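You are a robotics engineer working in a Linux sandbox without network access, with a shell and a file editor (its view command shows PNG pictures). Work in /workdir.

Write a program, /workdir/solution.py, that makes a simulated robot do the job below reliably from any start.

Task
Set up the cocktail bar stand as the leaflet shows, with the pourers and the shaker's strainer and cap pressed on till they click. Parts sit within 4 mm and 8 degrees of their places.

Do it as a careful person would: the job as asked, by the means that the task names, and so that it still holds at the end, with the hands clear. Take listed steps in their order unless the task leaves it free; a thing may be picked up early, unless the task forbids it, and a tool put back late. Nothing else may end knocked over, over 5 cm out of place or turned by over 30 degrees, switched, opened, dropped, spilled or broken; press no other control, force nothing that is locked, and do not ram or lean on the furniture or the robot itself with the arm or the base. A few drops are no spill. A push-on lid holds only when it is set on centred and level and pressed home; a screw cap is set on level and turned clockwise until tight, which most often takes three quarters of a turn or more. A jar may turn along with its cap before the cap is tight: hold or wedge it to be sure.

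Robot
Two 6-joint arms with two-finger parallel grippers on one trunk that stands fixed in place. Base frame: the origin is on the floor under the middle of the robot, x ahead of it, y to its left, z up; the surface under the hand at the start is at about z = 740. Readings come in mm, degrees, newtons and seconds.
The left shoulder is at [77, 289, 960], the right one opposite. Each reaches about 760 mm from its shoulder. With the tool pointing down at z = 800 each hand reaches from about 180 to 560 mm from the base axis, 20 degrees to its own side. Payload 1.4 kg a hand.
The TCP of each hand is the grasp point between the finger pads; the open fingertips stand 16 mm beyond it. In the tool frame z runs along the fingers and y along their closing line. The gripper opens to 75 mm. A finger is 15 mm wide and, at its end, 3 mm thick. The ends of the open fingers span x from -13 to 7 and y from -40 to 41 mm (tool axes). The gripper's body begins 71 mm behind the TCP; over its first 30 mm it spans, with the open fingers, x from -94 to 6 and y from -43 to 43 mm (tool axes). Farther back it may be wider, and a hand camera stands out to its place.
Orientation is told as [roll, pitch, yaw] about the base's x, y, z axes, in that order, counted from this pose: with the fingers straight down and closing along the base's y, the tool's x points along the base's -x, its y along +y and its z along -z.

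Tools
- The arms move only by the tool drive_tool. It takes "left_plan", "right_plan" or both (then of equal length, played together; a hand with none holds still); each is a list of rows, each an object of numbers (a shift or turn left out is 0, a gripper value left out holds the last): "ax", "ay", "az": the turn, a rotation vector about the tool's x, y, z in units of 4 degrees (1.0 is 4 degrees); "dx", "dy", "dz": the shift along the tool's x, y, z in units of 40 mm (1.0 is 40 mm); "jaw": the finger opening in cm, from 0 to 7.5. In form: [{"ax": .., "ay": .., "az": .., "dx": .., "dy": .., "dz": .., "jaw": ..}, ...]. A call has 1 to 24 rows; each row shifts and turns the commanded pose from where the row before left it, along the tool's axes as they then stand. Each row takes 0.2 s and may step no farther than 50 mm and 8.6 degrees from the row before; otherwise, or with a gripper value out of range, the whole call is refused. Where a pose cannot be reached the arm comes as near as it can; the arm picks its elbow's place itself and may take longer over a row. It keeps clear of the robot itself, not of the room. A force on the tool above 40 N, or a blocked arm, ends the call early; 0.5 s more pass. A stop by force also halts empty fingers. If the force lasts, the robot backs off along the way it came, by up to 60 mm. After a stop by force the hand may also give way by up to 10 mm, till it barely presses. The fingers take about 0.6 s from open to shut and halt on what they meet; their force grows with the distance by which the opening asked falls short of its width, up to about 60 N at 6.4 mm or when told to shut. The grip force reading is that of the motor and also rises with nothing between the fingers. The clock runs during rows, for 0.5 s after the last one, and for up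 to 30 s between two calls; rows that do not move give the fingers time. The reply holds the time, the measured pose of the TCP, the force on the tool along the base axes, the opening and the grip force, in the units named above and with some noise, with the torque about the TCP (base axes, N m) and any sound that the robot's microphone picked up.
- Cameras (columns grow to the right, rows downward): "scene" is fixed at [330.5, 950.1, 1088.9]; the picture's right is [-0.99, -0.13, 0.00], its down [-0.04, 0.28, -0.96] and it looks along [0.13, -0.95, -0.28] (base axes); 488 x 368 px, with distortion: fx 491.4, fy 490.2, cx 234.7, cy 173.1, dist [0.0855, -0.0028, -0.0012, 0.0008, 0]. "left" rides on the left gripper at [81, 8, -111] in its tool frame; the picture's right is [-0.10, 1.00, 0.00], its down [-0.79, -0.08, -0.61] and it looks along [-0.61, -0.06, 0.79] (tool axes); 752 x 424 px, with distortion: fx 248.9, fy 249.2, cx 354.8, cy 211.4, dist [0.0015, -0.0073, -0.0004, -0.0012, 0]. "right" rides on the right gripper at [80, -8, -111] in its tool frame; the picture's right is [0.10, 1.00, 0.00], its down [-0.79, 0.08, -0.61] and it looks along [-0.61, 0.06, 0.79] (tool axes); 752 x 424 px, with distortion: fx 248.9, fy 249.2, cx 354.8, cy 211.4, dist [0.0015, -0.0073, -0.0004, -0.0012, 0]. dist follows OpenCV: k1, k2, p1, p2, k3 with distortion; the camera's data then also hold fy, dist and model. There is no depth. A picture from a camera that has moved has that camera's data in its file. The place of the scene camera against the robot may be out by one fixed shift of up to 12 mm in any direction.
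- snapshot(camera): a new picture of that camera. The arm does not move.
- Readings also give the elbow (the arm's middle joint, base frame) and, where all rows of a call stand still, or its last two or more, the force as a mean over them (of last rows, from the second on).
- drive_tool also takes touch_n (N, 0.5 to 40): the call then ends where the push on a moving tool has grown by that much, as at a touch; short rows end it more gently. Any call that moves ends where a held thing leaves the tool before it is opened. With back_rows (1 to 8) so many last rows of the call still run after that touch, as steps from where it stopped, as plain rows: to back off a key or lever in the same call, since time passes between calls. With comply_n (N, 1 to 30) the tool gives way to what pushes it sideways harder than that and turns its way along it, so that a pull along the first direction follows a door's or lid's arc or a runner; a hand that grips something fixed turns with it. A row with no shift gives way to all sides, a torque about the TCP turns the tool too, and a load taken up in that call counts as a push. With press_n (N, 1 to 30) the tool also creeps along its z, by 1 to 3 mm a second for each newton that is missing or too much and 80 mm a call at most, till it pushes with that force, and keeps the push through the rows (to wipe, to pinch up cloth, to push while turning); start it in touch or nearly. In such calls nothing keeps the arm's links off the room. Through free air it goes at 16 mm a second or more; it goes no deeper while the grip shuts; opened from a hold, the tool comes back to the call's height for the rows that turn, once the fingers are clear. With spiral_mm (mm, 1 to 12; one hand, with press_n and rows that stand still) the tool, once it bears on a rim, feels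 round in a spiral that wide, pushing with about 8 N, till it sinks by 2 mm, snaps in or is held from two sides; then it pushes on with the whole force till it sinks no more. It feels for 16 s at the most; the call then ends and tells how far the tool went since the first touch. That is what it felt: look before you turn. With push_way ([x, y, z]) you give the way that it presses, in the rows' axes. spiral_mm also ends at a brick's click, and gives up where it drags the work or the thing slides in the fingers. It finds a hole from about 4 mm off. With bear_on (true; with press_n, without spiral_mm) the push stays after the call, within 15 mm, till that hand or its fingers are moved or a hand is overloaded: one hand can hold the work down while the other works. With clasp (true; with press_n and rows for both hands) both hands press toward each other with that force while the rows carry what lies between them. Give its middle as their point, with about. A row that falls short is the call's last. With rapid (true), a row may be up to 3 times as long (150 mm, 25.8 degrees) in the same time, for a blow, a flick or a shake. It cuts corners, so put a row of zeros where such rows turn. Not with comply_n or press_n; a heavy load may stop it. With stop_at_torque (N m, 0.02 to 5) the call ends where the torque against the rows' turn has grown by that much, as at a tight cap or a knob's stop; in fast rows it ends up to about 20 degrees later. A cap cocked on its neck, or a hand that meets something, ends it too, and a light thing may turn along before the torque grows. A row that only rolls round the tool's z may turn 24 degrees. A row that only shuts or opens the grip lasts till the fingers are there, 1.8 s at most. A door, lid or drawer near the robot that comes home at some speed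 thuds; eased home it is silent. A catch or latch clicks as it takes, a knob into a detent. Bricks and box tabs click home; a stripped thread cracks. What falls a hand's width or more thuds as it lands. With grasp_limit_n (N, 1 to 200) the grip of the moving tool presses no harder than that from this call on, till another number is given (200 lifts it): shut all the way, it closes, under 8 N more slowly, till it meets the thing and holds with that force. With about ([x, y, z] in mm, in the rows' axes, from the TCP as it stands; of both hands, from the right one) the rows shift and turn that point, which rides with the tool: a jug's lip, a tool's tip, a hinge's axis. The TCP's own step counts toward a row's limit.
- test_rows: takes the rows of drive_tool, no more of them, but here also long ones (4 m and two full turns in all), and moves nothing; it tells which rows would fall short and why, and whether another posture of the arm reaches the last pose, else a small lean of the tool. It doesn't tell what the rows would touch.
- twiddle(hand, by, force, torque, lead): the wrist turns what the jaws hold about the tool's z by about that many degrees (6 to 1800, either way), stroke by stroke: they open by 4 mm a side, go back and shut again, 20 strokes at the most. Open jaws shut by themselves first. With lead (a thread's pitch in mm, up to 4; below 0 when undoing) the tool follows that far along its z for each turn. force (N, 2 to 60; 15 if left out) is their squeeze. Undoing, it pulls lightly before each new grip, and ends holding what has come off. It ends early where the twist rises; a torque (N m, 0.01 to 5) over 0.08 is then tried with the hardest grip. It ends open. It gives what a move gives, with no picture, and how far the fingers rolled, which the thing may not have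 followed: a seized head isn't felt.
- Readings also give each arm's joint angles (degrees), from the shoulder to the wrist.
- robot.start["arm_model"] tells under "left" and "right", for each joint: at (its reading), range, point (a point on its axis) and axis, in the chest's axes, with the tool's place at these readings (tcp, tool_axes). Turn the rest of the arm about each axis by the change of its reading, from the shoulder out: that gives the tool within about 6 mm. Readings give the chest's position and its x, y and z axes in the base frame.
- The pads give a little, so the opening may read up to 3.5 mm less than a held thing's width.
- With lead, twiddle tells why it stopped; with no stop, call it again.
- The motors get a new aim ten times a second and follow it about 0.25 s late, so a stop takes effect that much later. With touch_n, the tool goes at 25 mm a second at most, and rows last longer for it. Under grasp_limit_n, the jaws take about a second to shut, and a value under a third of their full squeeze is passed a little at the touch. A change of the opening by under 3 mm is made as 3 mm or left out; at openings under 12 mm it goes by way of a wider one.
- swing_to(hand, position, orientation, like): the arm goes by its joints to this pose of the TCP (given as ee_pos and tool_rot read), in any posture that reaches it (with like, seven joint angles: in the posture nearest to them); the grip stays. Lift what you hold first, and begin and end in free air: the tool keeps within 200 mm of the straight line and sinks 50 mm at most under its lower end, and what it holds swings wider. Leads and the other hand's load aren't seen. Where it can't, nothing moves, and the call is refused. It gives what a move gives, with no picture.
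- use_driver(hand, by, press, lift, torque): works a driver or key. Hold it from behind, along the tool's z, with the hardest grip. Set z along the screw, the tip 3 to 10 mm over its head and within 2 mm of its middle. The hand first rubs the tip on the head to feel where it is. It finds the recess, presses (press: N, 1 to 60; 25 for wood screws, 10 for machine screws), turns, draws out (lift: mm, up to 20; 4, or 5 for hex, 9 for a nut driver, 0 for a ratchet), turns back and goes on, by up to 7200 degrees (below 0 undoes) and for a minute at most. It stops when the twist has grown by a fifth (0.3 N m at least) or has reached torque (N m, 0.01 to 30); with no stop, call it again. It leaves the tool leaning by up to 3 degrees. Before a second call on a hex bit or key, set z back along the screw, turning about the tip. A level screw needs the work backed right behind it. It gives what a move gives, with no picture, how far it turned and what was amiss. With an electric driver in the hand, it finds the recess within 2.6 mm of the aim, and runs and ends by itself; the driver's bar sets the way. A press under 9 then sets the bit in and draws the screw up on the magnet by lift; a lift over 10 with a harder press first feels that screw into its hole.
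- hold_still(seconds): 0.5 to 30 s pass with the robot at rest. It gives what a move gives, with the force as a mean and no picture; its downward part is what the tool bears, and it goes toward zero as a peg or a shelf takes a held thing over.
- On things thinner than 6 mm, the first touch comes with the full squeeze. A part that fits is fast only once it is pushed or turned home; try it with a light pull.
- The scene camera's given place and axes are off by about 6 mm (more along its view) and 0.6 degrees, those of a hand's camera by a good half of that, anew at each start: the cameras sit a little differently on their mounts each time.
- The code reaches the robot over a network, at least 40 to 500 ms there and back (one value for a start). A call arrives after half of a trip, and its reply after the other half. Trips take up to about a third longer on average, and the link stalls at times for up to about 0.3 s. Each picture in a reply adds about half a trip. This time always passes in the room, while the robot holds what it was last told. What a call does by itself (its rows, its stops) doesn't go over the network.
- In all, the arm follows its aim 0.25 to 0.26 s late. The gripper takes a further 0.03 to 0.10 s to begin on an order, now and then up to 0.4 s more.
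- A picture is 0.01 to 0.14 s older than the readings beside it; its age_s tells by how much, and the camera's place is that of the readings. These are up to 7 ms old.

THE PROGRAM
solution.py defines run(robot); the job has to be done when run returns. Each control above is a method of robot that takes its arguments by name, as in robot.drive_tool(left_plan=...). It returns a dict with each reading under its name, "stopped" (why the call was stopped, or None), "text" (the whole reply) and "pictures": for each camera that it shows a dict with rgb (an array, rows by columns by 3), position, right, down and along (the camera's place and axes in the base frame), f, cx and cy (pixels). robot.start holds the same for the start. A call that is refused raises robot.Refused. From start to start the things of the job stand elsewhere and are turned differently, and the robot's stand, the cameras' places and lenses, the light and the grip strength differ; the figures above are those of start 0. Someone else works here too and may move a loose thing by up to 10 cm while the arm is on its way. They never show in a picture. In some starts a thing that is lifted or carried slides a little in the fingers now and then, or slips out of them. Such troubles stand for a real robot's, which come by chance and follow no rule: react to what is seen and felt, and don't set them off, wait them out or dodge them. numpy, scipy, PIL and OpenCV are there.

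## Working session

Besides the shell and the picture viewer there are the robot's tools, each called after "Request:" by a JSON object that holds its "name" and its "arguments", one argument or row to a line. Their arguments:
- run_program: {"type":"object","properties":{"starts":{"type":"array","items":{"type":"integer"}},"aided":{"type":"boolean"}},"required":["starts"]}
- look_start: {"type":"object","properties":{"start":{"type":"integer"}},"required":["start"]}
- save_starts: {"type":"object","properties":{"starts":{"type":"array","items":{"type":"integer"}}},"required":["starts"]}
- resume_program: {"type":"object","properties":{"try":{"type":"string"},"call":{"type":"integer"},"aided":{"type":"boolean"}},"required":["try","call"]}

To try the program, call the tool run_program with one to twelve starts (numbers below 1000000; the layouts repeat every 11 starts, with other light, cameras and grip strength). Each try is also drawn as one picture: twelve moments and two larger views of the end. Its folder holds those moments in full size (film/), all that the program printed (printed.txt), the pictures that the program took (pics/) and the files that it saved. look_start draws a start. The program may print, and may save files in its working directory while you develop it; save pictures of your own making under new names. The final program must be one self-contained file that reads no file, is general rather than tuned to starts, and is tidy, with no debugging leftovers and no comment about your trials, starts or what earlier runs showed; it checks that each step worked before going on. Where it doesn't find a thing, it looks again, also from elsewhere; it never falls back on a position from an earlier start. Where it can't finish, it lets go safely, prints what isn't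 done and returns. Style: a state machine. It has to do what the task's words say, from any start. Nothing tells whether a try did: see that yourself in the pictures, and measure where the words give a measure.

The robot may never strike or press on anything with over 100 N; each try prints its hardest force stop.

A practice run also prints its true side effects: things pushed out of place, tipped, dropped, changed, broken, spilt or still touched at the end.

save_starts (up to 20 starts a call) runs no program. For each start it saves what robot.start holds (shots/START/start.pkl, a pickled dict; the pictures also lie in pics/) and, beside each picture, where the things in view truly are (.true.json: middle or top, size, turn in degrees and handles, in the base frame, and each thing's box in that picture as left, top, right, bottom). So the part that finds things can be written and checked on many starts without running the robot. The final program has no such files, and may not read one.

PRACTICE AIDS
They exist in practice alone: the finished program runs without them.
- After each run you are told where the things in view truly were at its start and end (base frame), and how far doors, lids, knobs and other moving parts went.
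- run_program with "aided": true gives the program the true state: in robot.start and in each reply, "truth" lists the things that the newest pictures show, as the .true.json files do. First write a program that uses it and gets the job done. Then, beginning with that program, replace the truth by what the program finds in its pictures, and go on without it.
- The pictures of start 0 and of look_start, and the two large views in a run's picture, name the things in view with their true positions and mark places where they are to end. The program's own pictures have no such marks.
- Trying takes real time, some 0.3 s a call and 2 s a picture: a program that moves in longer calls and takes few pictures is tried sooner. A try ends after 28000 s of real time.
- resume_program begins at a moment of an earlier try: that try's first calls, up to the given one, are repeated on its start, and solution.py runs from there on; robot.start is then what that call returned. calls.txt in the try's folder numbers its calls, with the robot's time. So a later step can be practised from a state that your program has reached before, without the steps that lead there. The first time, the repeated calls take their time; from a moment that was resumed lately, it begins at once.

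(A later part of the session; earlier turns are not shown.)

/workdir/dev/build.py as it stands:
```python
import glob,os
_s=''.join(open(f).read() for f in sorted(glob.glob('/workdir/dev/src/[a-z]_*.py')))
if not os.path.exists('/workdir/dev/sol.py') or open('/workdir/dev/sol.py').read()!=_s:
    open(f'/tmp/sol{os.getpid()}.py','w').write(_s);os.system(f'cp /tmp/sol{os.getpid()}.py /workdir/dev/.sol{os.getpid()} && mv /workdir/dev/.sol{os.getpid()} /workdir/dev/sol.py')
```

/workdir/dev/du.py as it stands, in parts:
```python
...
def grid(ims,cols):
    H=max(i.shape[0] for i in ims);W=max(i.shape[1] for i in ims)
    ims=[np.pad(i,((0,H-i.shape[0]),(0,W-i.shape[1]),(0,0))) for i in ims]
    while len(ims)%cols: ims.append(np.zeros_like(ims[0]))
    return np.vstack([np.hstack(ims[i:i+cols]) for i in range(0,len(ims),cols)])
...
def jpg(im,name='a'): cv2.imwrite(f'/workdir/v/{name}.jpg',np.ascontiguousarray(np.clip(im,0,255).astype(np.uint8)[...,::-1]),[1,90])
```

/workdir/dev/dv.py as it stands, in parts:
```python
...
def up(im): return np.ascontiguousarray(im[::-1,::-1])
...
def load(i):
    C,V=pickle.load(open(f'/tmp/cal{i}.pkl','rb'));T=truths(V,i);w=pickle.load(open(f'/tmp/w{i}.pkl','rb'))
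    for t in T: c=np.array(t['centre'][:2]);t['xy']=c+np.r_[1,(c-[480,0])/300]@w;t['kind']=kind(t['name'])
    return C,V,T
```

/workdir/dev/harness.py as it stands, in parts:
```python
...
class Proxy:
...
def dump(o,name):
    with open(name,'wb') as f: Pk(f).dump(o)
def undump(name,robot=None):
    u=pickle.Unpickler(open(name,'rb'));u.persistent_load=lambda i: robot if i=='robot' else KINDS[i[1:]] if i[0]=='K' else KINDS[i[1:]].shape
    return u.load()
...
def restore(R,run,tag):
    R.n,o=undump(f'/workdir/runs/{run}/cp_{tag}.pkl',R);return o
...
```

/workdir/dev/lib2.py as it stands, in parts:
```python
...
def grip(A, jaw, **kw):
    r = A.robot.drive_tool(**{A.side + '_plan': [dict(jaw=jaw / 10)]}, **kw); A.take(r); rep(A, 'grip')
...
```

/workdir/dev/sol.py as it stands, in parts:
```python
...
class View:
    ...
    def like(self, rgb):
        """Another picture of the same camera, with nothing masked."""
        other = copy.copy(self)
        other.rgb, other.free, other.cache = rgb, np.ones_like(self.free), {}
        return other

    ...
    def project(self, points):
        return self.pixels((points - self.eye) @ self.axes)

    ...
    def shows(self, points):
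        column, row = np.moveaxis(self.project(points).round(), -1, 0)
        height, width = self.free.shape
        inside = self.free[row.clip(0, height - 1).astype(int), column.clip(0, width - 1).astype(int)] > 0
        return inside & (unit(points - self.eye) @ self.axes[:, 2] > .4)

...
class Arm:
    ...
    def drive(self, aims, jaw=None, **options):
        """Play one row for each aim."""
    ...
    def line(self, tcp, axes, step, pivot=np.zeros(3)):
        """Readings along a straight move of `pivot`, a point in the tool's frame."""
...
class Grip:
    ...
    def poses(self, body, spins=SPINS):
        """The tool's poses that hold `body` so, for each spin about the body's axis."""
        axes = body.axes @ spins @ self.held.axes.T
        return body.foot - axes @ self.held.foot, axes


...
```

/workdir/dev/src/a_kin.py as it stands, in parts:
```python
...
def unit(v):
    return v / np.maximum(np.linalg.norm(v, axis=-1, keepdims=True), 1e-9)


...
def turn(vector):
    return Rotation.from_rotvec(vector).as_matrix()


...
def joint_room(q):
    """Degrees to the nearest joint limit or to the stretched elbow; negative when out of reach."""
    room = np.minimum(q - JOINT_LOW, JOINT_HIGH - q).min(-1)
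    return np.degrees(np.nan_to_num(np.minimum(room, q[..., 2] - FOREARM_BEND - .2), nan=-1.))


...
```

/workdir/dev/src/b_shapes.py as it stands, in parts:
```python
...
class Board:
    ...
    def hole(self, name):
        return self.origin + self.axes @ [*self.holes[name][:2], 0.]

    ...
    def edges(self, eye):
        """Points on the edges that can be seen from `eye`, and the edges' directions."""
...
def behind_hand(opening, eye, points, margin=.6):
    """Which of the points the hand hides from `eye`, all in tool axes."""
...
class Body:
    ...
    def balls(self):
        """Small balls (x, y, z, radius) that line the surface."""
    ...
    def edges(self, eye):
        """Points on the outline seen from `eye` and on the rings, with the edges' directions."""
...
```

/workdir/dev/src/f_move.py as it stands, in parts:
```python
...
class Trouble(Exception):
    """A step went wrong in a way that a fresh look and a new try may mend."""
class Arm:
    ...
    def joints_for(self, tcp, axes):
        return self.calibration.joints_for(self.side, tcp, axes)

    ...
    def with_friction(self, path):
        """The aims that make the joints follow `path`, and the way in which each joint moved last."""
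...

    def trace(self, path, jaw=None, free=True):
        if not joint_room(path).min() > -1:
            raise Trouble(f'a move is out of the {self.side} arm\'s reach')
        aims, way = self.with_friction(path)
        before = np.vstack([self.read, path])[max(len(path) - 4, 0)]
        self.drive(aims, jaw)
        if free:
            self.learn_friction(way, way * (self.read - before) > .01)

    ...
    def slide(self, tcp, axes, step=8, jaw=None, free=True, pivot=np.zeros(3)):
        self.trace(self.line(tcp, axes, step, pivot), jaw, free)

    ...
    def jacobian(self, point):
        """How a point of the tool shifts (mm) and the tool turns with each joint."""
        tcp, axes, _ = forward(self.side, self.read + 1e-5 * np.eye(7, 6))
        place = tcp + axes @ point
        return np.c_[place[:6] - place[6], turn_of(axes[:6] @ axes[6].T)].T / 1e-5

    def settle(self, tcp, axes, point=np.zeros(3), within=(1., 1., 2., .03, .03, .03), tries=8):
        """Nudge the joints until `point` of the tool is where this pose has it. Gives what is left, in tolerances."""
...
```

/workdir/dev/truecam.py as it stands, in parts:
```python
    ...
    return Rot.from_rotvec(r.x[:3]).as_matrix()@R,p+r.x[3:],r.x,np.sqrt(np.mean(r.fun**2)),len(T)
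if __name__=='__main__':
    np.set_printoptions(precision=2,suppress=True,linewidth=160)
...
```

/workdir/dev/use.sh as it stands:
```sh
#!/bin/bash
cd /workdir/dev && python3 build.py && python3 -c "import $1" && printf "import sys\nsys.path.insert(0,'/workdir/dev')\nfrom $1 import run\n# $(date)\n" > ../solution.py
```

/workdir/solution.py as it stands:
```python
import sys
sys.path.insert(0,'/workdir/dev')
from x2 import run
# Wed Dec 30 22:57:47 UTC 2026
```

Request:
{"name": "resume_program", "arguments": {
  "try": "012_start4",
  "call": 65,
  "aided": true
}}

```text
start 4: the program ran to its end; ended at 202 s after 106 calls; force stops 0; side effects: bitters red is still touched; picture: runs/014_start4/film.png
truly, at the start (base frame, mm): orange bitters bottle middle [427.0, 520.0, 787.0], turned -104.0 degrees; green bitters bottle middle [507.0, 527.0, 787.0], turned 113.0 degrees; red bitters bottle middle [405.0, 371.0, 787.0], turned 85.0 degrees; olive pick middle [462.0, -247.0, 789.0], turned -93.0 degrees; olive pick middle [460.0, -291.0, 789.0], turned -93.0 degrees; olive pick middle [523.0, -98.0, 789.0], turned -93.0 degrees; olive pick middle [519.0, -143.0, 789.0], turned -93.0 degrees; steel stirrer middle [519.0, -205.0, 819.0], turned -93.0 degrees; wooden muddler middle [514.0, -272.0, 815.0], turned -93.0 degrees; olive jar middle [325.0, 481.0, 774.0], turned -80.0 degrees; steel jigger middle [536.0, 354.0, 765.0], turned 171.0 degrees; shaker tin middle [204.0, -236.0, 790.0], turned 161.0 degrees; brass pourer middle [606.0, 120.0, 750.0], turned 52.0 degrees; brass pourer middle [308.0, 95.0, 750.0], turned -106.0 degrees; brass pourer middle [385.0, -39.0, 750.0], turned 66.0 degrees; shaker strainer middle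 [600.0, -115.0, 762.0], turned -104.0 degrees
truly, at the end (base frame, mm): orange bitters bottle middle [427.0, 520.0, 787.0], turned -104.0 degrees; green bitters bottle middle [507.0, 527.0, 787.0], turned 113.0 degrees; red bitters bottle middle [470.0, 145.0, 834.0], turned 59.0 degrees; olive pick middle [462.0, -247.0, 789.0], turned -93.0 degrees; olive pick middle [460.0, -291.0, 789.0], turned -93.0 degrees; olive pick middle [523.0, -98.0, 789.0], turned -93.0 degrees; olive pick middle [519.0, -143.0, 789.0], turned -93.0 degrees; steel stirrer middle [519.0, -205.0, 819.0], turned -93.0 degrees; wooden muddler middle [514.0, -272.0, 815.0], turned -93.0 degrees; olive jar middle [325.0, 481.0, 774.0], turned -80.0 degrees; steel jigger middle [536.0, 354.0, 765.0], turned 171.0 degrees; shaker tin middle [204.0, -236.0, 790.0], turned 161.0 degrees; brass pourer middle [606.0, 120.0, 750.0], turned 52.0 degrees; brass pourer middle [385.0, -39.0, 750.0], turned 66.0 degrees; shaker strainer middle [600.0, -115.0, 762.0], turned -104.0 degrees; shaker cap middle [319.0, -334.0, 752.0], turned 84.0 degrees
4 moved [ 0.1 -0.8 -0.2] [-0.1 -0.   0.3]
 lift err [-3.4 -0.1 -5.9] [-0.3  1.3  0.1] 38.4
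 held [11.5 -0.2 45.5] [-0.3 -0.2 -0.6] [ 0.2 -1.4 -0.1] 0.49 [([402.0, 370.0, 817.0], 'tilt', 1, 'yaw', 85.0, [769.0, 865.0])]
 put cost 1.0
travel err [-4.8  0.9 -2.8] [ 0.1  0.8 -0.4]
CHECKPOINT over call 74 clock 117.6
slide [-4.1  1.4 -0.8] [ 0.2  0.8 -0.3] settle 8 [-0.3 -0.2 -2. ] [-0.4  0.1  0.9]
slide [-0.7  3.7 -1.3] [0.3 0.3 0.6] settle 8 [ 4.  -0.6 -0.8] [-0.9 -0.4  0.1]
slide [-1.6 -0.8 -1.1] [-0.1  0.5 -0.1] settle 8 [-1.   0.2  0.7] [-0.3  0.2  0.4]
slide [-3.2  2.  -3.8] [ 0.2  0.8 -0.2] settle 8 [-0.6  0.8 -3.3] [-0.3  0.4  0.7]
slide [-2.   0.9 -1.1] [-0.   0.3  0.1] settle 1 [-0.2 -0.1 -0.7] [-0.2 -0.1  0.2]
slide [-2.2  0.9 -0.9] [ 0.1  0.5 -0.1] settle 8 [ 0.1 -0.3 -0.4] [-0.3  0.1  0.9]
slide [-1.5  3.1 -3. ] [0.1 0.5 0.2] settle 8 [0.3 0.4 1.7] [-0.4 -0.2 -0.7]
slide [0.3 0.5 0.4] [-0.2  0.   0.1] settle 3 [ 0.3 -0.1  0.2] [-0.4  0.1  1.2]
0 F [ 0.7 -0.3 -0.3] [-0.01, 0.06, 0.03] lag [-0.1  0.1  0.5 -0.8  0.2 -0. ] JtF [0.01, -0.0, 0.22, 0.21, 0.01, 0.0] [-0.7  0.7  2.1] [-0.   0.4  0.1]
5 F [ 0.1 -0.4  3. ] [-0.03, 0.1, 0.0] lag [-0.1  0.5  0.9 -1.7  0.2 -0. ] JtF [0.15, 1.29, 0.86, 0.16, 0.08, 0.02] [-0.7  0.8  2.2] [-0.   0.4  0.1]
10 F [-0.   0.2  6. ] [-0.04, 0.04, 0.0] lag [-0.1  1.1  1.1 -2.4  0.2 -0. ] JtF [-0.07, 2.53, 1.55, 0.2, -0.01, -0.0] [-0.6  0.8  2.5] [-0.1  0.3  0.1]
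20 F [-0.6  0.5 11.3] [-0.12, 0.14, -0.04] lag [-0.1  2.2  1.5 -3.7  0.2  0.1] JtF [-0.11, 4.66, 2.71, 0.22, -0.01, -0.0] [0.2 0.4 2.7] [-0.3  0.   0.2]
30 F [-2.4  1.3 15.3] [-0.14, 0.17, -0.01] lag [-0.2  3.4  1.8 -5.   0.3  0. ] JtF [-0.15, 5.98, 3.0, -0.16, -0.01, -0.01] [0.6 0.4 2.1] [-0.4 -0.2  0.2]
40 F [-4.   2.4 19.2] [-0.14, 0.21, -0.02] lag [-0.2  4.5  2.3 -6.6  0.5 -0. ] JtF [-0.34, 7.23, 3.22, -0.58, -0.08, -0.03] [0.8 0.4 1.5] [-0.5 -0.2  0.1]
50 F [-5.9  3.  23.3] [-0.23, 0.26, -0.12] lag [-0.2  5.7  2.8 -8.2  0.6  0.1] JtF [-0.28, 8.62, 3.55, -0.97, -0.02, -0.02] [ 1.  -0.3  1.3] [-0.7 -0.2  0.2]
30 F [-2.4  1.7 16.3] [-0.16, 0.18, -0.05] lag [-0.2  3.5  1.7 -4.8  0.6  0.1] JtF [-0.33, 6.35, 3.18, -0.17, -0.07, -0.02] [ 0.7 -0.2  2.1] [-0.8 -0.2  0.2]
10 F [-2.7  1.   8.1] [-0.12, 0.03, -0.01] lag [-0.3  1.4  0.2 -1.2  0.8 -0.1] JtF [0.04, 2.86, 0.98, -0.51, 0.06, 0.01] [0.6 0.9 1.8] [-0.8 -0.2  0.2]
[] [([470.0, 144.0, 834.0], 'tilt', 2, 'yaw', 59.0, [786.0, 882.0])]
[[0.07, -0.26, -0.12, -0.21, -0.04, -0.15], [0.3, 1.18, 0.79, 0.71, 0.81, 0.78]]
```

```bash
cd /workdir/dev; cat > x3.py <<'E'
from x2 import *
def run(robot):
    R=Proxy(robot);W,part,arm,grip,spin,seat=restore(R,'014_start4','over')
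    rng=np.random.default_rng(2);q0=arm.read.copy();log=[];F=np.radians([.3,1.3,.7,.7,.75,.55])
    for k in range(260):
        way=np.sign(q0-arm.read+rng.normal(0,.008,6));mv=rng.random(6)<.5;mode=k%4
        lag=np.where(mv,way*(F*.7+rng.uniform(0,.013,6)),0)+np.radians([0,-.2,-.1,-.1,0,0])
        a0,r0=arm.aim,arm.read;a=r0+lag;mid=r0+np.radians([0,-.2,-.1,-.1,0,0])
        if mode==0: arm.drive([a])
        if mode==1: arm.drive([a0+(a-a0)*s for s in (.5,.8,.93,1,1)])
        if mode==2: arm.drive([a,a,mid])
        if mode==3: a=mid+(a-mid)*1.4;arm.drive([a,mid])
        log.append((mode,a0,r0,a,arm.read))
    pickle.dump(log,open('nudge.pkl','wb'))
E
./use.sh x3
```

```text
(no output)
```

Request:
{"name": "resume_program", "arguments": {
  "try": "014_start4",
  "call": 74
}}

```text
start 4: the program ran to its end; ended at 421 s after 260 calls; force stops 0; side effects: bitters red is still touched; picture: runs/015_start4/film.png
truly, at the start (base frame, mm): orange bitters bottle middle [427.0, 520.0, 787.0], turned -104.0 degrees; green bitters bottle middle [507.0, 527.0, 787.0], turned 113.0 degrees; red bitters bottle middle [405.0, 371.0, 787.0], turned 85.0 degrees; olive pick middle [462.0, -247.0, 789.0], turned -93.0 degrees; olive pick middle [460.0, -291.0, 789.0], turned -93.0 degrees; olive pick middle [523.0, -98.0, 789.0], turned -93.0 degrees; olive pick middle [519.0, -143.0, 789.0], turned -93.0 degrees; steel stirrer middle [519.0, -205.0, 819.0], turned -93.0 degrees; wooden muddler middle [514.0, -272.0, 815.0], turned -93.0 degrees; olive jar middle [325.0, 481.0, 774.0], turned -80.0 degrees; steel jigger middle [536.0, 354.0, 765.0], turned 171.0 degrees; shaker tin middle [204.0, -236.0, 790.0], turned 161.0 degrees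; brass pourer middle [606.0, 120.0, 750.0], turned 52.0 degrees; brass pourer middle [308.0, 95.0, 750.0], turned -106.0 degrees; brass pourer middle [385.0, -39.0, 750.0], turned 66.0 degrees; shaker strainer middle [600.0, -115.0, 762.0], turned -104.0 degrees
truly, at the end (base frame, mm): orange bitters bottle middle [427.0, 520.0, 787.0], turned -104.0 degrees; green bitters bottle middle [507.0, 527.0, 787.0], turned 113.0 degrees; red bitters bottle middle [463.0, 154.0, 821.0], turned 58.0 degrees; olive pick middle [462.0, -247.0, 789.0], turned -93.0 degrees; olive pick middle [460.0, -291.0, 789.0], turned -93.0 degrees; olive pick middle [523.0, -98.0, 789.0], turned -93.0 degrees; olive pick middle [519.0, -143.0, 789.0], turned -93.0 degrees; steel stirrer middle [519.0, -205.0, 819.0], turned -93.0 degrees; wooden muddler middle [514.0, -272.0, 815.0], turned -93.0 degrees; olive jar middle [325.0, 481.0, 774.0], turned -80.0 degrees; steel jigger middle [536.0, 354.0, 765.0], turned 171.0 degrees; shaker tin middle [204.0, -236.0, 790.0], turned 161.0 degrees; brass pourer middle [606.0, 120.0, 750.0], turned 52.0 degrees; brass pourer middle [308.0, 95.0, 750.0], turned -106.0 degrees; brass pourer middle [385.0, -39.0, 750.0], turned 66.0 degrees; shaker strainer middle [600.0, -115.0, 762.0], turned -104.0 degrees
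```

```bash
cd /workdir/dev; cat > t.py <<'E'
from dv import *
L=pickle.load(open('../runs/015_start4/nudge.pkl','rb'))
m=np.array([l[0] for l in L]);a0,r0,a,r=[np.degrees([l[k] for l in L]) for k in (1,2,3,4)]
ims=[]
for mode in range(4):
  for j in range(6):
    im=np.full((225,225,3),255,np.uint8);sx=45 if j!=1 else 35;sy=70
    for g in np.arange(-3,3.1,.5):
        c=(120,120,120) if g==0 else (225,225,225) if g%1 else (190,190,190)
        cv2.line(im,(int(112+g*sx),0),(int(112+g*sx),225),c);cv2.line(im,(0,int(112-g*sy)),(225,int(112-g*sy)),c)
    for x,y in zip((a-r0)[m==mode,j],(r-r0)[m==mode,j]): cv2.circle(im,(int(112+x*sx),int(112-y*sy)),2,(200,0,0),-1)
    cv2.putText(im,f'm{mode} j{j}',(4,14),0,.45,(0,0,0));im[:,-1]=0;im[-1]=0;ims.append(im)
jpg(grid(ims,6))
E
python3 t.py
```

```text
(no output)
```

View /workdir/v/a.jpg

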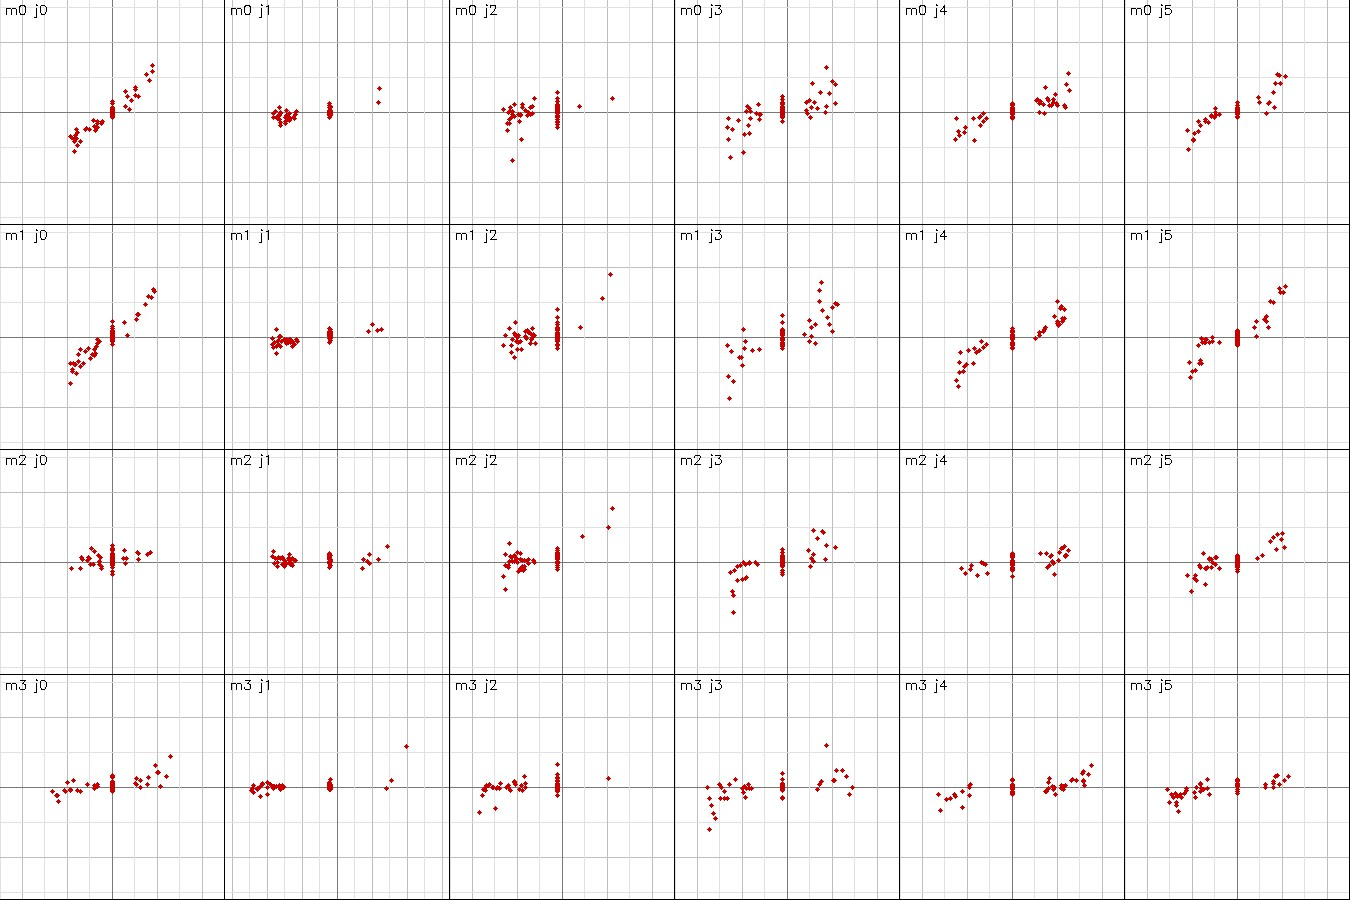

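```bash
cd /workdir/dev; python3 - <<'E'
p='src/f_move.py';s=open(p).read()
s=s.replace('''    def trace(self, path, jaw=None, free=True):
        if not joint_room(path).min() > -1:
            raise Trouble(f'a move is out of the {self.side} arm\\'s reach')
        aims, way = self.with_friction(path)
''','''    def loading(self, force, point):
        """How far the aims must lie beyond the joints for `point` of the tool to push with `force`."""
        return force @ self.jacobian(point)[:3] / 1000 / self.STIFFNESS

    def trace(self, path, jaw=None, free=True, load=0.):
        if not joint_room(path).min() > -1:
            raise Trouble(f'a move is out of the {self.side} arm\\'s reach')
        aims, way = self.with_friction(path)
        aims = np.array(aims) + load
''')
open(p,'w').write(s)
E
cat > x4.py <<'E'
from x2 import *
def foot(arm,held): p,A=arm.pose;return p+A@held.foot
def poses_along(arm,held,axes,mouth,u,keys):
    """keys: (rows, offset along u, height, tilt deg)"""
    keys=np.array(keys,float);t=np.cumsum(keys[:,0]);k=np.array([np.interp(np.arange(t[0],t[-1]+1),t,c) for c in keys.T[1:]]).T
    A=turn(np.radians(k[:,2:3])*np.cross(UP,u))@axes
    return arm.joints_for(mouth+k[:,:1]*u+k[:,1:2]*UP-A@held.foot,A),k
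def attempt(R,arm,held,axes,mouth,tilt,back,drag,F,r=20,depth=14):
    u=unit(axes[:,0]*[1,1,0]);h=3+r*np.sin(np.radians(abs(tilt)))
    A=turn(np.radians(tilt)*np.cross(UP,u))@axes;p=mouth-back*u+h*UP-A@held.foot
    arm.slide(p,A,4,pivot=held.foot);arm.settle(p,A,held.foot,(1.,1.,2,.03,.03,.05),3);e=foot(arm,held)-mouth+back*u
    q,k=poses_along(arm,held,axes,mouth,u,[(0,-back,h,tilt,0),(3,-back,0,tilt,0),(2,-back,-1,tilt,F),(5,drag,-2,tilt,F),(5,drag,-4,0,F),(2,0,-6,0,F)])
    arm.trace(q[1:],free=False,load=k[1:,3:]*arm.loading(-UP,held.foot))
    f=foot(arm,held)-mouth;F1=np.array(arm.reply[arm.side+'_contact_force'])
    return e,f,F1
def run(robot):
    R=Proxy(robot);W,part,arm,grip,spin,seat=restore(R,'014_start4','over');held=grip.held
    tcp,axes=grip.poses(seat.body,spin);mouth=W.stand.hole('red')+2*UP
    for tilt,back,drag,F in ((0,0,0,4),(8,3,8,4),(5,3,8,4),(8,3,8,7)):
        print('tilt',tilt,'back',back,'drag',drag,'F',F)
        for o in ((0,0),(2,0),(-2,0),(0,2),(0,-2),(3,3),(-3,-3)):
            o=np.r_[o,0.];e,f,F1=attempt(R,arm,held,axes,mouth+o,tilt,back,drag,F)
            print('  start',(e+o)[:2],'end',f+o,'IN' if f[2]<-5 else '--',F1)
            arm.drive([arm.read]);p,A=arm.pose;arm.slide(p+(12-f[2])*UP,A,4,free=False)
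E
./use.sh x4
```

```text
(no output)
```

Request:
{"name": "resume_program", "arguments": {
  "try": "014_start4",
  "call": 74
}}

```text
start 4: the program ran to its end; ended at 423 s after 192 calls; force stops 0; side effects: bitters red is still touched; picture: runs/016_start4/film.png
truly, at the start (base frame, mm): orange bitters bottle middle [427.0, 520.0, 787.0], turned -104.0 degrees; green bitters bottle middle [507.0, 527.0, 787.0], turned 113.0 degrees; red bitters bottle middle [405.0, 371.0, 787.0], turned 85.0 degrees; olive pick middle [462.0, -247.0, 789.0], turned -93.0 degrees; olive pick middle [460.0, -291.0, 789.0], turned -93.0 degrees; olive pick middle [523.0, -98.0, 789.0], turned -93.0 degrees; olive pick middle [519.0, -143.0, 789.0], turned -93.0 degrees; steel stirrer middle [519.0, -205.0, 819.0], turned -93.0 degrees; wooden muddler middle [514.0, -272.0, 815.0], turned -93.0 degrees; olive jar middle [325.0, 481.0, 774.0], turned -80.0 degrees; steel jigger middle [536.0, 354.0, 765.0], turned 171.0 degrees; shaker tin middle [204.0, -236.0, 790.0], turned 161.0 degrees; brass pourer middle [606.0, 120.0, 750.0], turned 52.0 degrees; brass pourer middle [308.0, 95.0, 750.0], turned -106.0 degrees; brass pourer middle [385.0, -39.0, 750.0], turned 66.0 degrees; shaker strainer middle [600.0, -115.0, 762.0], turned -104.0 degrees
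truly, at the end (base frame, mm): orange bitters bottle middle [427.0, 520.0, 787.0], turned -104.0 degrees; green bitters bottle middle [507.0, 527.0, 787.0], turned 113.0 degrees; red bitters bottle middle [483.0, 145.0, 830.0], turned 59.0 degrees; olive pick middle [462.0, -247.0, 789.0], turned -93.0 degrees; olive pick middle [460.0, -291.0, 789.0], turned -93.0 degrees; olive pick middle [523.0, -98.0, 789.0], turned -93.0 degrees; olive pick middle [519.0, -143.0, 789.0], turned -93.0 degrees; steel stirrer middle [519.0, -205.0, 819.0], turned -93.0 degrees; wooden muddler middle [514.0, -272.0, 815.0], turned -93.0 degrees; olive jar middle [325.0, 481.0, 774.0], turned -80.0 degrees; steel jigger middle [536.0, 354.0, 765.0], turned 171.0 degrees; shaker tin middle [204.0, -236.0, 790.0], turned 161.0 degrees; brass pourer middle [606.0, 120.0, 750.0], turned 52.0 degrees; brass pourer middle [385.0, -39.0, 750.0], turned 66.0 degrees; shaker strainer middle [600.0, -115.0, 762.0], turned -104.0 degrees; shaker cap middle [319.0, -334.0, 752.0], turned 84.0 degrees
tilt 0 back 0 drag 0 F 4
  start [ 1.8 -0. ] end [-2.1  0.2 -0.1] -- [ 0.9 -0.2  9.8]
  start [1.5 0.6] end [  0.2   0.  -15.3] IN [ 1.  -0.3  1.7]
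  start [-0.8  0.8] end [-4.3  1.  -0.1] -- [-1.3 -0.4  9.6]
  start [-0.1  2.3] end [-0.1  2.1  0.1] -- [-3.5  1.1  9.1]
  start [-1.1 -0.8] end [ -0.    0.1 -14.3] IN [ 0.2 -0.1  0.4]
  start [1.6 4.1] end [1.2 2.3 0.5] -- [-1.3 -0.3 11. ]
  start [-2.8 -4.7] end [-4.  -3.5  0.2] -- [ 0.6  0.4 11.8]
tilt 8 back 3 drag 8 F 4
  start [-2.8  1. ] end [ -0.4   0.1 -14.7] IN [-1.6  0.5 -1.5]
  start [-1.   0.2] end [ -0.5   0.4 -14.9] IN [-2.1  1.4  0. ]
  start [-2.2 -0.6] end [ -0.8   0.4 -13.4] IN [-1.2  1.5 -0.4]
  start [-0.1  2.5] end [ -0.9   1.  -13.6] IN [-2.5  0.3 -0.3]
  start [ 1.5 -2.6] end [ -1.2  -0.  -13.1] IN [-1.5  1.6 -0.4]
  start [6.7 1.5] end [ -0.8   0.6 -13.1] IN [-2.1  1.  -0.4]
  start [-1.4 -3.8] end [ -1.7  -0.9 -10.8] IN [-1.8  1.7 -0.4]
tilt 5 back 3 drag 8 F 4
  start [-1.   0.4] end [ -1.6  -0.1 -11.9] IN [-1.9  0.4 -0.9]
  start [ 3.2 -0.7] end [ -1.3   0.2 -12.7] IN [-3.4  2.  -0.9]
  start [-1.9 -0.3] end [ -1.9   0.5 -11.3] IN [-1.9  1.  -0.2]
  start [-0.   1.4] end [ -1.5   0.6 -12.1] IN [-2.3  0.7 -0.6]
  start [-1.5 -2.2] end [ -2.1   0.3 -12.4] IN [-2.8 -0.2 -0.2]
  start [3.3 3.1] end [ 2.2  2.3 -0.3] -- [-4.3  1.3  4. ]
  start [-3.6 -3.6] end [ -1.9   0.7 -11.2] IN [-1.6  2.1 -1.6]
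tilt 8 back 3 drag 8 F 7
  start [-0.4  0.3] end [ -3.3   1.  -16.2] IN [-1.9  0.1 -0.1]
  start [2.6 0. ] end [ -2.9   2.6 -16.2] IN [-0.5  0.5  0.5]
  start [-1.8  0.2] end [ -3.9   1.8 -16. ] IN [-0.8  0.3  1. ]
  start [-1.6  2.3] end [ -3.7   1.6 -15.9] IN [-1.5  0.2  0.6]
  start [ 0.5 -2.3] end [ -3.8   1.  -16.2] IN [-2.6 -0.1  0.4]
  start [3.9 2.6] end [ 1.3  1.4 -0.7] -- [-2.9  0.4  7. ]
  start [-3.7 -3.4] end [ -4.    1.1 -15.9] IN [-1.5  1.2  0.3]
```

```bash
cd /workdir/dev; cat > ov.py <<'E'
from dv import *
from harness import undump
import glob
def overlay(v,size=330,raw=False):
    if hasattr(v,'held'):
        w=v.like(v.rgb);w.eye,w.axes=v.mount;p,_=v.held.edges(w.eye);p=p[~behind_hand(v.opening,w.eye,p)];allp=w.project(v.held.balls()[:,:3])
    else: w=v;p,_=v.body.edges(v.eye);p=p[v.shows(p)];allp=w.project(v.body.balls()[:,:3])
    c=(allp.min(0)+allp.max(0))/2;r=int(max((allp.max(0)-allp.min(0)).max()/2+14,32));k=size/(2*r)
    M=np.array([[k,0,-k*(c[0]-r)],[0,k,-k*(c[1]-r)]]);im=cv2.warpAffine(((v.rgb/255.)**.75*255).astype(np.uint8),M,(size,size),flags=cv2.INTER_CUBIC)
    if not raw:
        for u in w.project(p)*k+M[:,2]: cv2.circle(im,tuple((u*8).round().astype(int).tolist()),7,(0,255,255),-1,8,3)
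        if hasattr(v,'marks'):
            for u in v.project(v.marks)*k+M[:,2]: cv2.circle(im,tuple((u*8).round().astype(int).tolist()),7,(255,0,255),-1,8,3)
    return up(im)
def views(run,pat='*'): return [(f.split('/')[-1][:-4],undump(f)) for f in sorted(glob.glob(f'/workdir/runs/{run}/views/*{pat}*.pkl'))]
if __name__=='__main__':
    L=[x for pat in sys.argv[2].split(',') for x in views(sys.argv[1],pat)];n=int(sys.argv[3]) if len(sys.argv)>3 else 12;raw='r' in sys.argv[4:];ims=[]
    for name,v in L[:n]:
        for r in ([True,False] if raw else [False]):
            im=overlay(v,raw=r);cv2.putText(im,name,(3,14),0,.45,(255,255,0));ims.append(im)
    jpg(grid(ims,4))
E
python3 ov.py 014_start4 '*' 4 r
```

```text
(no output)
```

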